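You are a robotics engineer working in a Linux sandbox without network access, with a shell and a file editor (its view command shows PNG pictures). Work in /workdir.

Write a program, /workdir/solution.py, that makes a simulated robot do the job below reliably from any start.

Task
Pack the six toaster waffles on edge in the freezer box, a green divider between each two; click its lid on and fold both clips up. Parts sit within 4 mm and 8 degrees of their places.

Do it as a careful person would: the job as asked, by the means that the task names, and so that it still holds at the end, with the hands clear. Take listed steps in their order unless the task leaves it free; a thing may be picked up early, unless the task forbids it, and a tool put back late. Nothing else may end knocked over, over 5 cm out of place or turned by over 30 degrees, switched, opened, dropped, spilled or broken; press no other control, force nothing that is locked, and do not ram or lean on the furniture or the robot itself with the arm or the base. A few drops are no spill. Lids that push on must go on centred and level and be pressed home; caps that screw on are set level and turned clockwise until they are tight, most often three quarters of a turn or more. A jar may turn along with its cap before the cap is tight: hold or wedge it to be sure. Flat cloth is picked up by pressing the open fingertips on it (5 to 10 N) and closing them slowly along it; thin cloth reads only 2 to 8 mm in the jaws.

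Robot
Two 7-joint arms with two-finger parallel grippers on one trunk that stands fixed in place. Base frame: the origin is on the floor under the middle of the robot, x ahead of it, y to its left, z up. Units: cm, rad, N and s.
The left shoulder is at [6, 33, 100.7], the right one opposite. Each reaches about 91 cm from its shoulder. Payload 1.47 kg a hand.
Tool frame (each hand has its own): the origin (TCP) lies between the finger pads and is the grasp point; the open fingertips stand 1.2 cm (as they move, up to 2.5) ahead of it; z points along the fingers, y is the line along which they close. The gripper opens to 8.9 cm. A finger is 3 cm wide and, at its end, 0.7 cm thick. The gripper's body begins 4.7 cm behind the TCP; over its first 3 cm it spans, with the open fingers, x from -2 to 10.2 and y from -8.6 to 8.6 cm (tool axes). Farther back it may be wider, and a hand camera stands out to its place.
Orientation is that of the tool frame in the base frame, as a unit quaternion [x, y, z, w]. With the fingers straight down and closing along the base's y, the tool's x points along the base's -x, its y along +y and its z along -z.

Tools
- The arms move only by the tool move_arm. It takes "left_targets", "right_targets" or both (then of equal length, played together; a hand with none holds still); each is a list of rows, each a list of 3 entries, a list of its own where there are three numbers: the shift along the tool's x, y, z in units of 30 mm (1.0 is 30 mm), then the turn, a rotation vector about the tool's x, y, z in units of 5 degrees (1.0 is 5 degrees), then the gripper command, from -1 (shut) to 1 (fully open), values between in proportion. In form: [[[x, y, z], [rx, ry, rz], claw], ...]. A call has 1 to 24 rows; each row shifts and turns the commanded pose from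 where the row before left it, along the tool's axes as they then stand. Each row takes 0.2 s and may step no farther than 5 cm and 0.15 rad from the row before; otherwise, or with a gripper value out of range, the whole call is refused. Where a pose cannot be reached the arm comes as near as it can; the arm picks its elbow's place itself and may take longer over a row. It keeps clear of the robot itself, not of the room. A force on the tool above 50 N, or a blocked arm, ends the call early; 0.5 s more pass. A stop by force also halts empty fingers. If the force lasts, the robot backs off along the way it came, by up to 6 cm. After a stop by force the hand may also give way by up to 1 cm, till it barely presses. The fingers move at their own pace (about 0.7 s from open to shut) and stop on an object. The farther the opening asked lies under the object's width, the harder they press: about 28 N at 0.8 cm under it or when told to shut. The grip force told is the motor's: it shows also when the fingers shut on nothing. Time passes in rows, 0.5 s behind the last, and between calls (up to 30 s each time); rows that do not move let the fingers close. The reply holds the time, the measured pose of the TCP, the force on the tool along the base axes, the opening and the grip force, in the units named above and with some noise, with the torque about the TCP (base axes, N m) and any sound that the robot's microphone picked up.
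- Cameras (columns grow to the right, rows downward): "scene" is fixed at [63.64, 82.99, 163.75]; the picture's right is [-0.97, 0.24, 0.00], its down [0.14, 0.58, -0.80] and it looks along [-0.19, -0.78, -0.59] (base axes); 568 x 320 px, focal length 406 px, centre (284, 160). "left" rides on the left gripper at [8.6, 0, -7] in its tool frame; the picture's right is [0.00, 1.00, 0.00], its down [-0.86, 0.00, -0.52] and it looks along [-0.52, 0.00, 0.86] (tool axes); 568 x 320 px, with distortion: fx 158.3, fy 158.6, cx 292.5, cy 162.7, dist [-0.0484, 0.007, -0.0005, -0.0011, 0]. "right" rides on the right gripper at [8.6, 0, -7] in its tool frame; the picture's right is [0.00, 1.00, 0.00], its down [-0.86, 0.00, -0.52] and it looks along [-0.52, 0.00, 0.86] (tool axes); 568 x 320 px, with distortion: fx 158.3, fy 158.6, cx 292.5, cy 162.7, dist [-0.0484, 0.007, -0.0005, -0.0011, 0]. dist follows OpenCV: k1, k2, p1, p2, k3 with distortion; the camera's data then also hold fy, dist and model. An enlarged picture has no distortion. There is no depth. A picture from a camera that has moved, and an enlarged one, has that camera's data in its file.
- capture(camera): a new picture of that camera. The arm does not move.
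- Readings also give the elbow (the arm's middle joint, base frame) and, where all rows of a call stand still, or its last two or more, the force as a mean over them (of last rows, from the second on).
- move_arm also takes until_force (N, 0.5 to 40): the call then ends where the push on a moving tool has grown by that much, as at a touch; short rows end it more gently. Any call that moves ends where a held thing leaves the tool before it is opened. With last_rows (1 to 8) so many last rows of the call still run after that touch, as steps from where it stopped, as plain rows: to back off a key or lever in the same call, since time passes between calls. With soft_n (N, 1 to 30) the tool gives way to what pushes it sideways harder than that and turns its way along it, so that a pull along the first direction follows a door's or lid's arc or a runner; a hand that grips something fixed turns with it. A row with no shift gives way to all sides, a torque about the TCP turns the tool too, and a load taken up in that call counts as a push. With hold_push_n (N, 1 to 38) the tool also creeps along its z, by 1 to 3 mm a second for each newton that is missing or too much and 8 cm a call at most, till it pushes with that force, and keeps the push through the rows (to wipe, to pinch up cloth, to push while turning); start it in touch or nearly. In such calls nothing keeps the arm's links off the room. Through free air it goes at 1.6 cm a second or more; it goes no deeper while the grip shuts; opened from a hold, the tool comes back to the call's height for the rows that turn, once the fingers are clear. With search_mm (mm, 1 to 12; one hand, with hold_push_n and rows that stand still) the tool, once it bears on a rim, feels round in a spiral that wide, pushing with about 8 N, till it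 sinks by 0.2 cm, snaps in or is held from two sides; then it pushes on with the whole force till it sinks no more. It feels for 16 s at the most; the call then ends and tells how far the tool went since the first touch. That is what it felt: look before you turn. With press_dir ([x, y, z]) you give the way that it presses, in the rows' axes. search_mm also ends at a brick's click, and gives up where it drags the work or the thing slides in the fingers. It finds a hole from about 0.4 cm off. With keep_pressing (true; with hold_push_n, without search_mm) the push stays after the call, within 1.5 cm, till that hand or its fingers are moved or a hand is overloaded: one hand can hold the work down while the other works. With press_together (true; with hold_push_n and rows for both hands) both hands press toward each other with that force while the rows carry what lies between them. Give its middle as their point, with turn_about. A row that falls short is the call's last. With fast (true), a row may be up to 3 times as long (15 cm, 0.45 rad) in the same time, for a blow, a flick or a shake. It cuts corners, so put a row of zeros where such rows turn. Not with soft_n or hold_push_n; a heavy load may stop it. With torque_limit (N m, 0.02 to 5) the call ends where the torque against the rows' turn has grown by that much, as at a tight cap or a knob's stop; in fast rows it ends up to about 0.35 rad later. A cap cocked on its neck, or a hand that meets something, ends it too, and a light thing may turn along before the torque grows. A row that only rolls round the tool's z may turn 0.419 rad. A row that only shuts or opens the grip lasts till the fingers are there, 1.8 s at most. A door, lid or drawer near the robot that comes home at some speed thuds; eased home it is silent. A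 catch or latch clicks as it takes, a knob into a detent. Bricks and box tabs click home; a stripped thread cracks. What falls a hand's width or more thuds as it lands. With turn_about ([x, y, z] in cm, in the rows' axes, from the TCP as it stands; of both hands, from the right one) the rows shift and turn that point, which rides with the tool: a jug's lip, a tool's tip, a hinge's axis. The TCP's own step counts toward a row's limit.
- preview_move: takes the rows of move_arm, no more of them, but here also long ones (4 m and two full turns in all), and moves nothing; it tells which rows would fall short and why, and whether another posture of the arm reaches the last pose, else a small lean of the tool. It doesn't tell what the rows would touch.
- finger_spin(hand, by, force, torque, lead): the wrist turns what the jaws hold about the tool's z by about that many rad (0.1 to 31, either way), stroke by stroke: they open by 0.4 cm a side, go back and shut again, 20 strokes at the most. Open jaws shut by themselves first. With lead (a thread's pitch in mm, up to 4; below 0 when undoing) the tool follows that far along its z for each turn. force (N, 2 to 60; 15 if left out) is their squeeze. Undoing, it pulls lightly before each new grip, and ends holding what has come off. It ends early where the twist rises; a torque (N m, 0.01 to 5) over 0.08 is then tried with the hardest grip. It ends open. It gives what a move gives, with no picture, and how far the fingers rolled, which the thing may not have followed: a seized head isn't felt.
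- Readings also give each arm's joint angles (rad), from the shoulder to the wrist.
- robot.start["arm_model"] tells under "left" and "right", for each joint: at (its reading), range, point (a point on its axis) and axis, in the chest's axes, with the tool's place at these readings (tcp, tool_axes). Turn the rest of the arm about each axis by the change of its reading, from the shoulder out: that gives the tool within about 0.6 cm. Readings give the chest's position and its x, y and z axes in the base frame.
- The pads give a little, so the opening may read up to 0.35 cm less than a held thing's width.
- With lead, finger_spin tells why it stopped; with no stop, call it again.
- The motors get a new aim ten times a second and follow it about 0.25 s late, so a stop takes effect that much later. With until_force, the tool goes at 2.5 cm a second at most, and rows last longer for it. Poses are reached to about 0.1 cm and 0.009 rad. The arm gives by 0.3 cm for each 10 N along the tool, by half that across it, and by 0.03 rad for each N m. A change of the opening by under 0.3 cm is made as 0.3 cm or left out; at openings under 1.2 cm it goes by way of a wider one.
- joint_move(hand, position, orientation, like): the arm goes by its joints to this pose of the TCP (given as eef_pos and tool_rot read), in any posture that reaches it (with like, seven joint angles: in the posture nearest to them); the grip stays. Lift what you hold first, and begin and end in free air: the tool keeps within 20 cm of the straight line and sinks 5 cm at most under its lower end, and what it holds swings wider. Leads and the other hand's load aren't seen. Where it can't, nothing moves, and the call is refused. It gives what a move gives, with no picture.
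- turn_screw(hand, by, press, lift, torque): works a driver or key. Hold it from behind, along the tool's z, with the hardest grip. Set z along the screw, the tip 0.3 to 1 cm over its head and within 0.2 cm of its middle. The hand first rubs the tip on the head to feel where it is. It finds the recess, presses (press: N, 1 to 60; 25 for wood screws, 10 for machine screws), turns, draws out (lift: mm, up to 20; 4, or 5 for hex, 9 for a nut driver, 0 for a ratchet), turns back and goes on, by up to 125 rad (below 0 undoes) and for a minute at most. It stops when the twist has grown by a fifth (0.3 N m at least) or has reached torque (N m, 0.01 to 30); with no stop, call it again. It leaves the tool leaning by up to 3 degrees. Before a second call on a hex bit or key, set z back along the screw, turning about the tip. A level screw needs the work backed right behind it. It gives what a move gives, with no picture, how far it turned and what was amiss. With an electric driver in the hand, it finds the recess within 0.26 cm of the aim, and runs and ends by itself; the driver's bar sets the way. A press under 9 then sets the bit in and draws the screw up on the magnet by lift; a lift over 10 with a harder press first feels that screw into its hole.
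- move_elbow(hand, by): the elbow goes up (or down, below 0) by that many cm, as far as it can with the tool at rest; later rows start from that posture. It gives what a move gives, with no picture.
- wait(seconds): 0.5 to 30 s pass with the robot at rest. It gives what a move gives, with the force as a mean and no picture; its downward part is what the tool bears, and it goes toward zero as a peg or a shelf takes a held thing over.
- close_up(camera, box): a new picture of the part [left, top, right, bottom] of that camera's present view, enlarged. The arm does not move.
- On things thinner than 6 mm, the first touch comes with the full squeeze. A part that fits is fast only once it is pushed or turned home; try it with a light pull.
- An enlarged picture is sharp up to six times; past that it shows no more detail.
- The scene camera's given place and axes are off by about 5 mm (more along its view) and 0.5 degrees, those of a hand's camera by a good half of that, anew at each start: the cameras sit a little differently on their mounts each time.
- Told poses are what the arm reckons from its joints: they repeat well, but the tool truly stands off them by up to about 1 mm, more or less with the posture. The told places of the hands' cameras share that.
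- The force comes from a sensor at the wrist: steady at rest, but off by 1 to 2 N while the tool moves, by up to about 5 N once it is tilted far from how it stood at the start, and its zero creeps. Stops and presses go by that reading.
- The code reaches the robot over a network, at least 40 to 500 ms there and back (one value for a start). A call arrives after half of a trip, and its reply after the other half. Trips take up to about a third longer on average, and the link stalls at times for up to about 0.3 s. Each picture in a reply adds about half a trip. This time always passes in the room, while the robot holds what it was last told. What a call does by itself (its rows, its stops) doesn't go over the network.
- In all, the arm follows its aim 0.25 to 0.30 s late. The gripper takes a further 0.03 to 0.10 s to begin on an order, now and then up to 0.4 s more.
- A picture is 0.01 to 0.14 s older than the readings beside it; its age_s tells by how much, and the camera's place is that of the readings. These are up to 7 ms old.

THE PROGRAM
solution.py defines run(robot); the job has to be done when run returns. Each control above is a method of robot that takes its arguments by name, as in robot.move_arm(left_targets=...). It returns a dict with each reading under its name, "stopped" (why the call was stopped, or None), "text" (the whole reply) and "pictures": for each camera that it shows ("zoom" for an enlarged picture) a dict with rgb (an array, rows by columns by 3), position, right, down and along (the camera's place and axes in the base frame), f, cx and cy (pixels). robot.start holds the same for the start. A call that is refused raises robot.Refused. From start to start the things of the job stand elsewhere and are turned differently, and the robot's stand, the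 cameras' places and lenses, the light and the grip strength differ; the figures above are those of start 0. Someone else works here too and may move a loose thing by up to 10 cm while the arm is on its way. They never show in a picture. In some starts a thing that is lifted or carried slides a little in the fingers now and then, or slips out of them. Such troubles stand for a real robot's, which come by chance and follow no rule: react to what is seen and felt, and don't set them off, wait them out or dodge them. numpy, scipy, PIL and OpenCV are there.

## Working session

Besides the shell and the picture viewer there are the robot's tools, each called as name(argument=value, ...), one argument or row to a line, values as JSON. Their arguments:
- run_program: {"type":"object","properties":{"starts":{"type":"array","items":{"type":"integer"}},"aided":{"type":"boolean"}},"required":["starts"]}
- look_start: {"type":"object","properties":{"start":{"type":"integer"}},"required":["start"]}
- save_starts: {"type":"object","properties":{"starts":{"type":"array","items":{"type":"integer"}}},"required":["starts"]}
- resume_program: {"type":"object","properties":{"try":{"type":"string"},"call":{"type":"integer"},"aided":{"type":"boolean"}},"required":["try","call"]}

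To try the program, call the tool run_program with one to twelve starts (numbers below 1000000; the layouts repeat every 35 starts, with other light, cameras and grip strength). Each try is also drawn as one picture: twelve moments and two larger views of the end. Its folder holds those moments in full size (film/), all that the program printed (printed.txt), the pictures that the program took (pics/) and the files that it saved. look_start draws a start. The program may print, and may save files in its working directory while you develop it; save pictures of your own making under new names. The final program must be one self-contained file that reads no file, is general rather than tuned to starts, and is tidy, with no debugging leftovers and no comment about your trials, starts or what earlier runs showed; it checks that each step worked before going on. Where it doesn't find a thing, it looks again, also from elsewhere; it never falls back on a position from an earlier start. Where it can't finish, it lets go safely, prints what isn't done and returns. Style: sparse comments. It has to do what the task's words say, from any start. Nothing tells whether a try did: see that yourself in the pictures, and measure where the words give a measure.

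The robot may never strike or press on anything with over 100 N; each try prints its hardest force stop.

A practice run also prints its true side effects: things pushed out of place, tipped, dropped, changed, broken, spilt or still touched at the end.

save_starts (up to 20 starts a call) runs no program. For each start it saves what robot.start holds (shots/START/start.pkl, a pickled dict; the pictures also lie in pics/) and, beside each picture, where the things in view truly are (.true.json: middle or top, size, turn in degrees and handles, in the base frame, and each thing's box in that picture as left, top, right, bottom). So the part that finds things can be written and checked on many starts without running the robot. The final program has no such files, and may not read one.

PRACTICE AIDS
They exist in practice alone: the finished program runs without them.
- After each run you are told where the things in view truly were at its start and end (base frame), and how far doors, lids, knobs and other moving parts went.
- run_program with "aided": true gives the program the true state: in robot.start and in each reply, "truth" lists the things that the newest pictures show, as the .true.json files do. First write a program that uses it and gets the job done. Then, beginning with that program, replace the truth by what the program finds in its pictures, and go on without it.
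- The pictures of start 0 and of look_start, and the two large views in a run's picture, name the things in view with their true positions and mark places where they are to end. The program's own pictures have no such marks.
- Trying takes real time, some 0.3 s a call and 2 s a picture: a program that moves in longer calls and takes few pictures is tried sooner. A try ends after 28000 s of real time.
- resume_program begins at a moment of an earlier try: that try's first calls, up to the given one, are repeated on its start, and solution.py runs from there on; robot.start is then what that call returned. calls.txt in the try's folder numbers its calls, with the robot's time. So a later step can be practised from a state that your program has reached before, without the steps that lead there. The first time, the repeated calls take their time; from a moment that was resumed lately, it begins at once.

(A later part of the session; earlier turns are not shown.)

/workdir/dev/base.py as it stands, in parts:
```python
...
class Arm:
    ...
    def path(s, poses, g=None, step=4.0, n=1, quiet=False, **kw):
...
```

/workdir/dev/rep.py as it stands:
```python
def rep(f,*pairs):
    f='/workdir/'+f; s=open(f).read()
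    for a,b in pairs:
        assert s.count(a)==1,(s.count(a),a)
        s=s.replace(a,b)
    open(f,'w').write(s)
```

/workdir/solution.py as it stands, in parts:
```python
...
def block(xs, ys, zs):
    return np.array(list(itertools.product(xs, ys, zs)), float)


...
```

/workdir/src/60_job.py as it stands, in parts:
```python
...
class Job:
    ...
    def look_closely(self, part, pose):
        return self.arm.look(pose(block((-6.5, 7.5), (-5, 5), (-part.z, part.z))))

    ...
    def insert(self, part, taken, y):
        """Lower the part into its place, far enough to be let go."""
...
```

```bash
cd /workdir && cat src/60_job.py
```

```text
def part_hold(part, lean):
    """The tool's pose on a part that it takes from above by its faces."""
    r = hand_frame(0, rad(lean))
    # Leaning far over a divider, the gripper's body would reach down to the waffles behind it.
    depth = np.interp(lean, (25, 35, 45), (2.6, 1.9, 0.85)) if part is DIVIDER else 2.1 - 1.25 * r[0, 2]
    return Pose([0.9 * r[0, 2], 0, part.z - depth] - 2.45 * r[:, 2], r)


def askew(tilt, x, z):
    return Pose([x, 0, z], turn([0, -rad(tilt), 0]))


def lid_hold(heading, lean, width):
    """The tool's pose on the lid's handle, with the fingertips just clear of its top."""
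    r = hand_frame(heading, rad(lean))
    lowest = turn(heading * UP) @ [-FINGER_HALF * max(0, 1 - lean / 45), 0, LID_H + 0.25]
    return Pose(lowest - r @ [-FINGER_HALF, 0, tips_ahead(width)], r)


class Pusher:
    """A way for one shut hand to fold the clip on the +x side of a box pose."""

    def __init__(self, arm, side, inward, first_lean, last_lean, roll):
        self.arm, self.side, self.inward, self.leans, self.roll = arm, side, inward, (first_lean, last_lean), roll
        self.tip = np.array([FINGER_HALF if inward else -FINGER_HALF, 0, 2.45])
        self.above, self.shut = self.at(10, 7), self.at(6.4, 6.9, 1)
        self.possible = arm.twist(self.shut) < 2.2 and arm.slack(self.above, self.shut) > 1.2
        strain = last_lean - 35 if inward else first_lean + 5 * max(last_lean, 0)
        self.effort = strain + abs(roll) + 25 * arm.twist(self.shut)
        self.forearm = np.linspace(arm.shoulder, self.shut([0, 0, -WRIST_BACK]), 12)[:, :2]

    def at(self, x, z, progress=0.0):
        r = hand_frame(np.pi * self.inward, rad(np.interp(progress, (0, 1), self.leans)), rad(self.roll))
        return self.side * Pose([x, 0, z] - r @ self.tip, r)

    def fingertip(self):
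        return self.side.inverse()(self.arm.pose(self.tip))

    def sees_clip_open(self):
        # With the camera on the outer side, the fingers hide the clip till the hand has risen.
        self.arm.move(self.at(10, 7 if self.inward else 15, 1))
        view = self.arm.look(self.side(block((5, 10), (-4, 4), (3, 8))))
        patch = self.side(block((7.9, 8.3), np.linspace(-1.8, 1.8, 7), [HINGE_H + 0.2]))
        return (view.sample(patch[None]) @ BLUE > 0.25).mean() > 0.3


def clip_plan(arms, box):
    """The easiest pair of pushers for the two clips, with the arms well apart."""
    def ways(arm, side):
        leans = ((0, 0, 0), (0, 10, 0), (0, 20, 0), (0, 20, 4), (1, 35, 35), (1, 45, 45), (1, 55, 55))
        rolls = (0, 15, -15, 25, -25, 35, -35, 45, -45)
        pushers = [Pusher(arm, side, inward, first, last - 12 * (abs(roll) > 25 and not inward), roll)
                   for (inward, first, last), roll in itertools.product(leans, rolls)]
        return [pusher for pusher in pushers if pusher.possible]

    def effort(pair):
        gap = min(np.linalg.norm(a.forearm - b.forearm[-1], axis=1).min() for a, b in (pair, pair[::-1]))
        return pair[0].effort + pair[1].effort + 12 * max(0, 26 - gap)

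    pairs = [pair for side in (box, box * HALF_TURN)
             for pair in itertools.product(ways(arms[0], side), ways(arms[1], side * HALF_TURN))]
    if not pairs:
        raise Stuck("the clips are out of reach")
    return min(pairs, key=effort)


class Job:
    def __init__(self, robot):
        self.robot, self.readings = robot, dict(robot.start, sounds="")
        self.arms = [Arm(robot, side, self.readings) for side in ("left", "right")]
        self.arm = self.box = self.lid = self.way_back = None
        self.stands, self.misses = {}, []

    def use(self, arm):
        if arm is not self.arm:
            self.arms[arm is self.arms[0]].park()
            self.arm = arm
        if arm.mount is None and self.box:
            arm.calibrate(self.next_to(self.box))
        if arm.is_wound_up():
            arm.park()

    def next_to(self, pose):
        """The neighbouring place in the row of things that begins with the lid."""
        return pose + (pose.p - self.lid.p) * [1, 1, 0] * 15 / apart(pose, self.lid)

    def locate(self, name, model, guess, least, hidden=()):
        """Look for a thing at the guess, then round about it."""
        ring = [guess + 22 * turn(angle * UP)[:, 0] for angle in self.arm.toward(guess) + rad([180, 90, 0, -90])]
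        for spot in [guess, *ring]:
            for _ in range(3):
                views = self.arm.survey(spot, hidden)
                found, score = search(views, model, search(views, model, spot, 24)[0], 8, 0.12, 0.2)
                if score > least and agree(found, spot, 3):
                    return found.facing(guess.yaw)
                spot = found
        raise Stuck(f"the {name} cannot be found")

    def locate_box(self):
        return self.locate("box", box_edges, self.box, 0.4, [self.lid(LID_BULK)])

    def get_bearings(self):
        views = [View(self.robot.start["pictures"]["scene"])]
        views += [arm.view(self.robot.start["pictures"][arm.side]) for arm in self.arms]
        hint = search(views, lid_edges, Pose([60, 0, COUNTER]), 60, cell=0.6)[0]
        self.arms.sort(key=lambda arm: apart(hint, Pose(arm.shoulder)))
        for aside, arm in itertools.product((0.45, 1.3), self.arms):
            self.use(arm)
            spot = Pose([55, aside * arm.shoulder[1], COUNTER])
            view = arm.look_at(spot, 34, lean=40)
            self.lid, lid_score = search([view], lid_edges, spot, 46)
            view.hide([self.lid(LID_BULK)])
            box, box_score = search([view], box_edges, spot, 46)
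            if box_score > 0.4 and lid_score > 0.6:
                break
        else:
            raise Stuck("the box and its lid cannot be found")
        self.arms.sort(key=lambda arm: apart(self.lid, Pose(arm.shoulder)))
        self.box = box.facing(self.arms[0].toward(box))
        self.use(self.arms[0])
        self.box = self.locate_box()

    def find_stand(self, part):
        guess = self.next_to(self.stands.get(DIVIDER, self.box)).at_height(COUNTER + part.stand)
        self.stands[part] = self.locate(f"{part.name}s", row_edges(part), guess, 0.28, [self.box(BOX_BULK)])
        return [self.stands[part] * Pose([0, y, 0]) for y in offsets(part, part.spacing)]

    def take_stock(self, part, count):
        """Where the parts that are still to be packed stand now."""
        for x, y in ((0, 0), (0, 8), (0, -8), (-7, 0), (7, 0)):
            spot = self.stands[part] * Pose([x, y, 0])
            views = self.arm.survey(spot, [self.box(BOX_BULK)])
            found = matches(views, part_edges(part, afar=True), spot, 21, 0.6, 0.2)
            found = [pose for pose, score in itertools.islice(found, count + 3) if score > 0.3]
            if len(found) >= count:
                return sorted(found, key=lambda pose: sum(apart(pose, miss) < 1.5 for miss in self.misses))[:count]
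        raise Stuck(f"only {len(found)} of the {count} {part.name}s still to be packed stand ready")

    def slot(self, part, y):
        return self.box * Pose([0, y, FLOOR + part.z])

    def next_transfer(self, part, stock, free):
        """Share the parts out among the free places so that all can be reached, and choose the next."""
        def easiest(y, item):
            slot, ways = self.slot(part, y), [(1e3, None, None, item)]
            for arm, lean, turned in itertools.product(self.arms, (15, 25, 35, 45), (0, 1)):
                hold, source = part_hold(part, lean), item.facing(slot.yaw + turned * np.pi)
                above = (source + 4.5 * UP, slot + ENTRY * UP)
                if arm.twist(source * hold) < 2.3 and arm.slack(*[pose * hold for pose in above]) > 1:
                    spread = (apart(source, shoulder) - apart(slot, shoulder)) ** 2 / 1000
                    effort = lean + 15 * arm.twist(source * hold) + 8 * turned + 50 * (arm is self.arms[1])
                    ways.append((effort - spread, arm, hold, source))
            return min(ways, key=lambda way: way[0])

        shoulder = Pose(self.arms[0].shoulder)
        ways = [[easiest(y, item) for item in stock] for y in free]
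        pairs = zip(*linear_sum_assignment([[way[0] for way in row] for row in ways]))
        pairs = [(ways[i][j][1] is self.arms[0], apart(stock[j], shoulder), i, j) for i, j in pairs if ways[i][j][1]]
        if not pairs:
            raise Stuck(f"no {part.name} stands within reach, and {len(free)} more are needed")
        i, j = min(pairs)[2:]
        del stock[j]
        return (*ways[i][j][1:], free[i])

    def look_closely(self, part, pose):
        return self.arm.look(pose(block((-6, 6), (-5, 5), (-part.z, part.z))))

    def sight_part(self, part, pose):
        return pinpoint(self.look_closely(part, pose), part_edges(part), pose, 0.55, PART_PASSES)

    def approach_box(self, stance):
        """Bring the tool to this pose over the box, wherever that stands now. Returns a picture from there."""
        for _ in range(4):
            self.arm.travel(self.box * stance, COUNTER + stance.p[2] + SAG)
            view = self.arm.look(self.box(BOX_SIGHT))
            expected, found = self.box, pinpoint(view, box_edges, self.box, 0.4)
            self.box = found or self.locate_box()
            if found and agree(found, expected, 0.8):
                return view
        raise Stuck("the box cannot be made out")

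    def take_up(self, pose, corners):
        """Note that the hand has gripped the thing at this pose. Returns the tool's pose on it."""
        hold = pose.inverse() * self.arm.pose
        self.way_back, self.arm.load = self.arm.aim, [hold.inverse()(corners)]
        return hold

    def pick(self, part, item, hold):
        """Grip the part where it stands. Returns the tool's pose on it."""
        arm = self.arm
        for _ in range(3):
            arm.travel(item * hold + 4.5 * UP, jaw=part.jaw)
            expected, item = item, self.sight_part(part, item)
            if not item:
                self.misses.append(expected)
                raise Setback(f"a {part.name} is not where it was")
            if agree(item, expected):
                break
        return self.grasp(part, item, hold)

    def grasp(self, part, item, hold):
        arm = self.arm
        if arm.move(item * hold + 3.2 * UP, item * hold, until_force=4):
            raise Setback(f"the fingers met something beside a {part.name}")
        if arm.grip(part.squeeze) < part.y:
            raise Setback(f"the fingers missed a {part.name}")
        taken = self.take_up(item, bulk(part))
        arm.move(arm.aim + 3.5 * UP, step=1)
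        return Pose(taken.p * [1, 0, 1], hold.r)

    def carry(self, part, hold, y):
        """Bring the part over its place. Returns the tool's pose on it as seen there."""
        view = self.approach_box(hold + [0, y, part.clear + part.z])
        if self.arm.slack(self.slot(part, y) * hold + ENTRY * UP) < 0.4:
            raise Setback(f"the {part.name}'s place is out of reach with this grip")
        play = np.array([part is DIVIDER, 1, 0, 0, 0, 0])
        seen, share = fit(view, part_edges(part), self.arm.pose * hold.inverse(), play, PART_PASSES)
        return seen.inverse() * self.arm.pose if share > 0.5 else hold

    def lead_in(self, hold, slot):
        """Dip the divider's near corner into its slot, slide it up to the wall, then swing the far one down."""
        def cornered(x, height, tilt):
            corner = Pose([-DIVIDER.x, 0, -DIVIDER.z])
            return slot * corner * askew(tilt, x, BOX_H - FLOOR + height) * corner.inverse() * hold

        arm, depth = self.arm, -0.6
        arm.move(cornered(0.45, 2, 7))
        if arm.move(cornered(0.45, depth, 7), step=0.25, until_force=3):
            depth += arm.pose.p[2] - cornered(0.45, depth, 7).p[2] + 0.6
            arm.move(cornered(0.45, depth, 7))
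        swing = [cornered(-0.06, depth, 7)] * 2 + [cornered(-0.06, depth, 0), cornered(-0.03, depth - 0.6, 0)]
        return not arm.move(*swing, step=0.2, until_force=5)

    def insert(self, part, taken, y):
        """Lower the part into its place, far enough to be let go."""
        for nudge in NUDGES:
            hold = self.carry(part, taken, y)
            slot = self.slot(part, y) * Pose([*nudge, 0])
            if part is WAFFLE:
                self.arm.move(slot * hold + ENTRY * UP)
            elif not self.lead_in(hold, slot):
                continue
            self.arm.move(slot * hold + 0.1 * UP, step=1, until_force=4)
            if self.arm.pose.p[2] - (slot * hold).p[2] < 3:
                return
        raise Setback(f"a {part.name} would not go in")

    def put_back(self, jaw):
        """Set what the hand holds down where it was taken."""
        self.arm.travel(self.way_back + 8 * UP, self.way_back.p[2] + 11.5 + SAG)
        for aside in (0, 0.2, -0.2, 0.4, -0.4, 0):
            place = self.way_back * Pose([0, aside, 0])
            self.arm.move(place + 3 * UP, place, step=1, until_force=4)
            if self.arm.pose.p[2] - place.p[2] < 1.4:
                break
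        self.let_go(jaw)

    def let_go(self, jaw):
        self.way_back, self.arm.load = None, []
        self.arm.grip(jaw)
        self.arm.move(self.arm.aim + 4.5 * UP, step=2)

    def is_seated(self, part, hold, y):
        slot = self.slot(part, y)
        above = slot * hold + 4.5 * UP
        self.arm.travel(above, above.p[2] + min(apart(above, self.arm.aim), 4))
        crown = self.look_closely(part, slot).sample(slot(grid((1, 0), 7, 0.08, part.z)))
        return np.nan_to_num(crown @ part.tone).mean(1).max() > part.tint

    def askew_lie(self, slot, free):
        """The tilt and pose of a divider that has fallen into the box at this slot but is not seated, if one has."""
        packed = [self.slot(DIVIDER, y)(bulk(DIVIDER) * [1, 2, 1]) for y in offsets(DIVIDER, PITCH) if y not in free]
        views, points, lies = self.arm.survey(slot, packed), grid((0, 8.6), 28, 0.25, 0)[:38, :, [0, 2, 1]], []
        for aside in np.linspace(-1.8, 1.8, 19):
            greens = [view.sample(slot(points + [0, aside, 0])) @ GREEN for view in views]
            green = np.nan_to_num(np.clip(greens, 0, 1) - 0.6).mean(0)
            for lie in ((0, 0, 0), *ASKEW):
                inside = green[(abs(askew(*lie).inverse()(points)) < [DIVIDER.x, 1, DIVIDER.z]).all(-1)]
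                lies.append((inside.sum() / np.sqrt(inside.size), aside, lie))
        score, aside, lie = max(lies)
        if score < 1.5 or (lie[0] == 0 and abs(aside) < 0.5):
            return None
        return lie[0], slot * Pose([0, aside, 0]) * askew(*lie)

    def retrieve(self, slot, home, free):
        """Take a divider that has fallen askew into the box back to its holder. Returns whether there was one."""
        for attempt in range(7):
            lie = self.askew_lie(slot, free)
            if not lie:
                return attempt > 0
            tilt, pose = lie
            hold, goal = part_hold(DIVIDER, np.clip(33, 5 - tilt, 65 - tilt)), home.facing(slot.yaw)
            if tilt == 90:
                # The hand cannot turn it level in one go, so it is first stood on a corner.
                hold, goal = hold + [3.9, 0, 0], slot * askew(*ASKEW[1])
            if self.arm.slack(pose * hold + 3 * UP, goal * hold + 3 * UP) < 0.6:
                break
            try:
                self.arm.travel(pose * hold + 8 * UP, jaw=DIVIDER.jaw)
                self.grasp(DIVIDER, pose, hold)
                self.way_back = goal * hold + 0.4 * UP
                self.put_back(DIVIDER.release)
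            except Setback as setback:
                self.recover(setback, DIVIDER.release)
        raise Stuck("a divider lies askew in the box")

    def transfer(self, part, stock, free):
        """Move the next part into the box. Returns the places that this has filled."""
        arm, hold, item, y = self.next_transfer(part, stock, free)
        try:
            self.use(arm)
            self.insert(part, self.pick(part, item, hold), y)
            self.let_go(part.release)
            if self.is_seated(part, hold, y):
                return [y]
            print(f"Trying again: a {part.name} did not reach its place")
        except Setback as setback:
            self.recover(setback, part.release)
        slot = self.slot(part, y)
        if apart(arm.pose, slot) > 7 or (part is DIVIDER and self.retrieve(slot, item, free)):
            return []
        # A waffle that slips on its way may drop into any free place.
        return [place for place in (free if part is WAFFLE else [y]) if self.is_seated(part, hold, place)]

    def pack(self, part):
        self.use(self.arms[0])
        stock, free = self.find_stand(part), offsets(part, PITCH)
        for _ in range(part.count + 8):
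            if len(stock) < len(free):
                stock = self.take_stock(part, len(free))
            filled = self.transfer(part, stock, free)
            free = [y for y in free if y not in filled]
            if not free:
                return
        raise Stuck(f"{len(free)} {part.name}s would not go in")

    def recover(self, setback, jaw):
        """Free the hand after a setback."""
        for _ in range(3):
            print("Trying again:", setback)
            try:
                if self.way_back and not isinstance(setback, Slip):
                    return self.put_back(jaw)
                return self.let_go(max(jaw, self.arm.jaw))
            except Setback as another:
                setback = another
                self.arm.park()
        raise Stuck(str(setback))

    def lid_way(self):
        """The easiest grip on the handle that reaches both the lid and the box."""
        arm, ways = self.arm, []
        for lean, quarter, box in itertools.product(range(10, 61, 10), range(4), (self.box, self.box * HALF_TURN)):
            width = 2 * (HANDLE_X if quarter % 2 else HANDLE_Y)
            hold = lid_hold(quarter * np.pi / 2, lean, width)
            if arm.slack(self.lid * hold + 3 * UP, box * hold + 11 * UP) > 1:
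                twist = arm.twist(box * hold) + arm.twist(self.lid * hold)
                ways.append((lean + 4.6 * width + 10 * twist, hold, width, box))
        if not ways:
            raise Stuck("the lid is out of reach")
        return min(ways, key=lambda way: way[0])[1:]

    def sight_lid(self, pose):
        return pinpoint(self.arm.look(pose(LID_BULK * [1.25, 1.15, 1])), lid_edges, pose, 0.55)

    def pick_lid(self, hold, width):
        arm = self.arm
        arm.travel(self.lid * hold + 3 * UP, jaw=min(width + 2.4, FULL_OPEN))
        lid = self.sight_lid(self.lid)
        if not lid:
            raise Setback("the lid is not where it was")
        if arm.move(lid * hold + 2.6 * UP, lid * hold, until_force=4):
            raise Setback("the fingers met something beside the handle")
        if abs(arm.grip(width - 1.2) - width) > 0.6:
            raise Setback("the fingers missed the handle")
        self.lid = self.sight_lid(lid) or lid
        return self.take_up(self.lid, LID_BULK)

    def lid_is_home(self):
        return self.readings["sounds"].rfind("snap") > self.readings["sounds"].rfind("pop")

    def press_lid(self):
        arm, rest = self.arm, self.arm.aim
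        while not self.lid_is_home() and arm.read("force")[2] < 38 and rest.p[2] - arm.aim.p[2] < 6:
            arm.move(arm.aim + -0.35 * UP, step=0.2, pressing=True)
        arm.move(arm.pose, pressing=True)
        return self.lid_is_home()

    def set_lid_on(self, hold):
        arm, height = self.arm, (self.box * hold).p[2] + 12
        beside = self.box.facing(arm.toward(self.box)) * Pose([-15, 0, 0])
        arm.travel((beside.facing(self.box.yaw) * hold).at_height(height), height)
        box = pinpoint(arm.look(self.box(BOX_SIGHT), map(arm.pose, arm.load)), full_box_edges, self.box, 0.4)
        if not (box and agree(box, self.box, 0.8)):
            raise Setback("the box is not where it was")
        arm.travel((self.box * hold).at_height(height), height)
        for x, y in ((0, 0), (0, 0), (0.25, 0), (-0.25, 0), (0, 0.25), (0, -0.25)):
            held = arm.pose * hold.inverse()
            seen, share = fit(arm.look(held(LID_BULK * [1.25, 1.15, 1])), lid_edges, held, HANGING, (1.2, 0.5, 0.22))
            if share > 0.4 and np.linalg.norm(seen(LID_BULK) - held(LID_BULK), axis=1).max() > 0.6:
                hold = seen.inverse() * arm.pose
            goal = self.box * Pose([x, y, LID_SEAT]) * hold
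            arm.move(goal + 4.8 * UP)
            if not arm.move(goal + 0.8 * UP, step=1, until_force=4):
                arm.move(goal + -0.6 * UP, step=0.2, until_force=4)
            if arm.pose.p[2] - goal.p[2] < 0.6 and self.press_lid():
                return True
            arm.move(goal + 4.8 * UP, step=1)
        return False

    def close_lid(self):
        self.use(self.arms[0])
        for attempt in range(5):
            if attempt:
                self.lid = self.locate("lid", lid_edges, self.lid, 0.65)
            hold, width, self.box = self.lid_way()
            jaw = min(width + 2.4, FULL_OPEN)
            expected, self.arm.jaw = self.box, jaw
            if apart(self.lid, self.box) > 5:
                self.approach_box(Pose(19 * UP, hand_frame(hand_heading(hold.r), rad(25))))
            if not agree(self.box, expected, 1):
                continue
            try:
                if self.set_lid_on(self.pick_lid(hold, width)):
                    self.let_go(jaw)
                    return
                self.put_back(jaw)
            except Setback as setback:
                if isinstance(setback, Slip):
                    fallen = self.arm.pose * hold.inverse()
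                    self.lid = level(fallen.p, fallen.yaw).at_height(COUNTER + LID_SEAT * (apart(fallen, self.box) < 5))
                self.recover(setback, jaw)
        raise Stuck("the lid would not click on")

    def locate_closed_box(self):
        lid = self.box + LID_SEAT * UP
        self.lid = self.sight_lid(lid) or self.locate("closed box", lid_edges, lid, 0.65)
        self.box = self.lid.at_height(COUNTER)

    def press_lid_again(self):
        handle = self.lid * self.lid_way()[0]
        self.arm.travel(handle + 4 * UP, COUNTER + 20, jaw=0)
        if self.arm.move(handle, step=0.3, until_force=4):
            self.press_lid()
        self.arm.move(handle + 4 * UP)

    def fold(self, plan):
        """Swing both clips up at once, so that the box cannot slide away from either hand."""
        paths = {}
        for pusher in plan:
            pusher.arm.travel(pusher.above + 7 * UP, COUNTER + 18, jaw=0)
            pusher.arm.move(pusher.above, pusher.at(9.7, 4.2), until_force=4)
            if pusher.fingertip()[2] > 7:
                raise Setback("a hand met something above its clip")
            low = np.clip(pusher.fingertip()[2] + 0.05, 4.2, 4.9)
            paths[pusher.arm] = [pusher.at(x, low + (6.8 - low) * rise, rise) for x, rise in FOLD]
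        stopped = drive(paths)
        if stopped:
            raise Setback(stopped)

    def squeeze(self, plan):
        """Press both clips home at once, so that each hand backs the other. Returns whether both took."""
        rests = [pusher.arm.aim for pusher in plan]
        for _ in range(30):
            drive({p.arm: [p.arm.aim + (0.4 * (rest.p[2] - p.arm.pose.p[2]) * UP - 0.13 * p.side.r[:, 0])]
                   for p, rest in zip(plan, rests)})
            force = max(np.linalg.norm(p.arm.read("force")) for p in plan)
            clicks = self.readings["sounds"].count("click")
            if clicks >= 2 or force > 40 or not self.lid_is_home():
                break
        # Two clicks at once sound as one; then the width between the fingertips tells.
        shut = clicks >= 2 or (clicks == 1 and sum(p.fingertip()[0] for p in plan) + 0.016 * force < SHUT_WIDTH)
        drive({p.arm: [Pose((p.arm.aim.p + rest.p) / 2, rest.r), rest, rest + 3 * p.side.r[:, 0]]
               for p, rest in zip(plan, rests)})
        return shut and not any(pusher.sees_clip_open() for pusher in plan)

    def shut_clips(self):
        for _ in range(3):
            self.locate_closed_box()
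            if not self.lid_is_home():
                self.press_lid_again()
            plan, shut = clip_plan(self.arms, self.box), False
            try:
                self.fold(plan)
                shut = self.squeeze(plan)
            except Setback as setback:
                print("Trying again:", setback)
            self.arms[1].park()
            self.arm.travel(self.arm.aim.at_height(COUNTER + 18))
            self.arm.look_at(self.box, 31)
            if shut and self.lid_is_home():
                return
        raise Stuck("the clips would not catch")

    def withdraw(self):
        if self.way_back:
            with suppress(Setback):
                self.put_back(min(self.arm.read("opening") + 1, FULL_OPEN))
        for arm in self.arms[::-1]:
            arm.park()


def run(robot):
    job = Job(robot)
    steps = [("finding the box", job.get_bearings), ("packing the dividers", lambda: job.pack(DIVIDER)),
             ("packing the waffles", lambda: job.pack(WAFFLE)), ("clicking the lid on", job.close_lid),
             ("folding the clips up", job.shut_clips)]
    try:
        while steps:
            steps[0][1]()
            del steps[0]
        print("Done: the box is packed, its lid is on and both clips are up.")
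    except (Setback, Stuck, robot.Refused, ValueError, cv2.error) as trouble:
        print(f"Stopped: {trouble}. Not done: {', '.join(name for name, _ in steps)}.")
    job.withdraw()
```

```bash
cd /workdir && python - <<'E'
import sys
sys.path.insert(0,'dev')
from rep import rep
rep('src/60_job.py',("block((-6, 6), (-5, 5), (-part.z, part.z))","block((-6.5, 7.5), (-5, 5), (-part.z, part.z))"))
E
grep -n "def look_closely" -A2 src/60_job.py; dev/mk.sh final; cp solution.py dev/final_v44.py; rm -rf dev/src_v44; cp -r src dev/src_v44
grep -c "Spy" solution.py
```

```text
167:    def look_closely(self, part, pose):
168-        return self.arm.look(pose(block((-6.5, 7.5), (-5, 5), (-part.z, part.z))))
169-
1124 solution.py
0
```

run_program(
  starts=[3068,3063],
)

```text
start 3068: the program ran to its end; ended at 479 s after 250 calls; force stops 0; side effects: none; picture: runs/043_start3068/film.png
truly, at the start (base frame, cm): freezer box middle [57.8, -26.2, 94.3], turned -46.0 degrees; divider middle [43.5, -16.5, 95.3], turned -48.0 degrees; divider middle [46.1, -14.1, 95.3], turned -48.0 degrees; divider middle [48.8, -11.7, 95.3], turned -48.0 degrees; divider middle [51.5, -9.3, 95.3], turned -48.0 degrees; divider middle [54.2, -6.9, 95.3], turned -48.0 degrees; toaster waffle middle [29.9, -9.5, 96.7], turned -41.0 degrees; toaster waffle middle [32.3, -6.7, 96.7], turned -41.0 degrees; toaster waffle middle [34.7, -3.8, 96.7], turned -41.0 degrees; toaster waffle middle [37.1, -1.0, 96.7], turned -41.0 degrees; toaster waffle middle [39.6, 1.8, 96.7], turned -41.0 degrees; toaster waffle middle [42.0, 4.6, 96.7], turned -41.0 degrees; freezer box lid middle [78.7, -47.4, 94.5], turned 74.0 degrees; toast rack middle [35.9, -2.4, 93.2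], turned -41.0 degrees; divider holder middle [48.8, -11.7, 92.4], turned -48.0 degrees; left box clip middle [52.4, -20.6, 95.9], turned to 90.0 degrees (shut 0.0, open 90.0)
truly, at the end (base frame, cm): freezer box middle [57.6, -26.2, 94.3], turned -47.0 degrees; divider middle [62.2, -22.0, 95.1], turned -47.0 degrees; divider middle [59.9, -24.2, 95.1], turned -47.0 degrees; divider middle [57.7, -26.3, 95.1], turned -46.0 degrees; divider middle [55.5, -28.4, 95.1], turned -47.0 degrees; divider middle [53.2, -30.5, 95.1], turned -46.0 degrees; toaster waffle middle [63.3, -20.8, 96.3], turned -47.0 degrees; toaster waffle middle [60.9, -23.1, 96.3], turned -47.0 degrees; toaster waffle middle [58.9, -25.1, 96.3], turned -47.0 degrees; toaster waffle middle [56.4, -27.3, 96.3], turned -47.0 degrees; toaster waffle middle [54.4, -29.4, 96.3], turned -47.0 degrees; toaster waffle middle [52.1, -31.6, 96.3], turned -46.0 degrees; freezer box lid middle [57.6, -26.2, 100.7], turned 133.0 degrees; left box clip middle [53.4, -21.7, 97.4], turned to -0.0 degrees (shut 0.0, open 90.0)
truly, parts that move: left box clip turns from 0 (shut) to 90 (open) degrees: 90 at the start, -0 to 90 on the way, -0 at the end; right box clip turns from 0 (shut) to 90 (open) degrees: 90 at the start, -0 to 90 on the way, -0 at the end
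Done: the box is packed, its lid is on and both clips are up.

start 3063: the program ran to its end; ended at 379 s after 248 calls; force stops 0; side effects: none; picture: runs/043_start3063/film.png
truly, at the start (base frame, cm): freezer box middle [64.5, -22.8, 94.3], turned -45.0 degrees; divider middle [46.1, -12.7, 95.3], turned -61.0 degrees; divider middle [49.2, -10.9, 95.3], turned -61.0 degrees; divider middle [52.3, -9.2, 95.3], turned -61.0 degrees; divider middle [55.5, -7.4, 95.3], turned -61.0 degrees; divider middle [58.6, -5.6, 95.3], turned -61.0 degrees; toaster waffle middle [34.2, -6.9, 96.7], turned -45.0 degrees; toaster waffle middle [36.8, -4.4, 96.7], turned -45.0 degrees; toaster waffle middle [39.5, -1.8, 96.7], turned -45.0 degrees; toaster waffle middle [42.1, 0.8, 96.7], turned -45.0 degrees; toaster waffle middle [44.7, 3.4, 96.7], turned -45.0 degrees; toaster waffle middle [47.4, 6.0, 96.7], turned -45.0 degrees; freezer box lid middle [75.8, -36.2, 94.5], turned -37.0 degrees; toast rack middle [40.8, -0.5, 93.2], turned -45.0 degrees; batter bowl middle [56.4, 16.5, 95.5], turned -135.0 degrees; left box clip middle [58.9, -17.3, 95.9], turned to 90.0 degrees (shut 0.0, open 90.0)
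truly, at the end (base frame, cm): freezer box middle [64.4, -22.9, 94.3], turned -45.0 degrees; divider middle [68.9, -18.6, 95.1], turned -45.0 degrees; divider middle [66.7, -20.8, 95.1], turned -45.0 degrees; divider middle [64.5, -23.0, 95.1], turned -45.0 degrees; divider middle [62.3, -25.1, 95.1], turned -45.0 degrees; divider middle [60.0, -27.4, 95.1], turned -45.0 degrees; toaster waffle middle [69.9, -17.5, 96.3], turned -45.0 degrees; toaster waffle middle [67.7, -19.7, 96.3], turned -45.0 degrees; toaster waffle middle [65.5, -22.0, 96.3], turned -45.0 degrees; toaster waffle middle [63.4, -24.2, 96.3], turned -45.0 degrees; toaster waffle middle [61.0, -26.3, 96.3], turned -45.0 degrees; toaster waffle middle [58.9, -28.5, 96.3], turned -45.0 degrees; freezer box lid middle [64.4, -22.9, 100.7], turned -45.0 degrees; left box clip middle [60.1, -18.5, 97.4], turned to -0.0 degrees (shut 0.0, open 90.0); batter bowl middle [56.4, 16.5, 95.5], turned -135.0 degrees
truly, parts that move: left box clip turns from 0 (shut) to 90 (open) degrees: 90 at the start, 0 to 90 on the way, -0 at the end; right box clip turns from 0 (shut) to 90 (open) degrees: 90 at the start, -0 to 90 on the way, -0 at the end
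Done: the box is packed, its lid is on and both clips are up.
```

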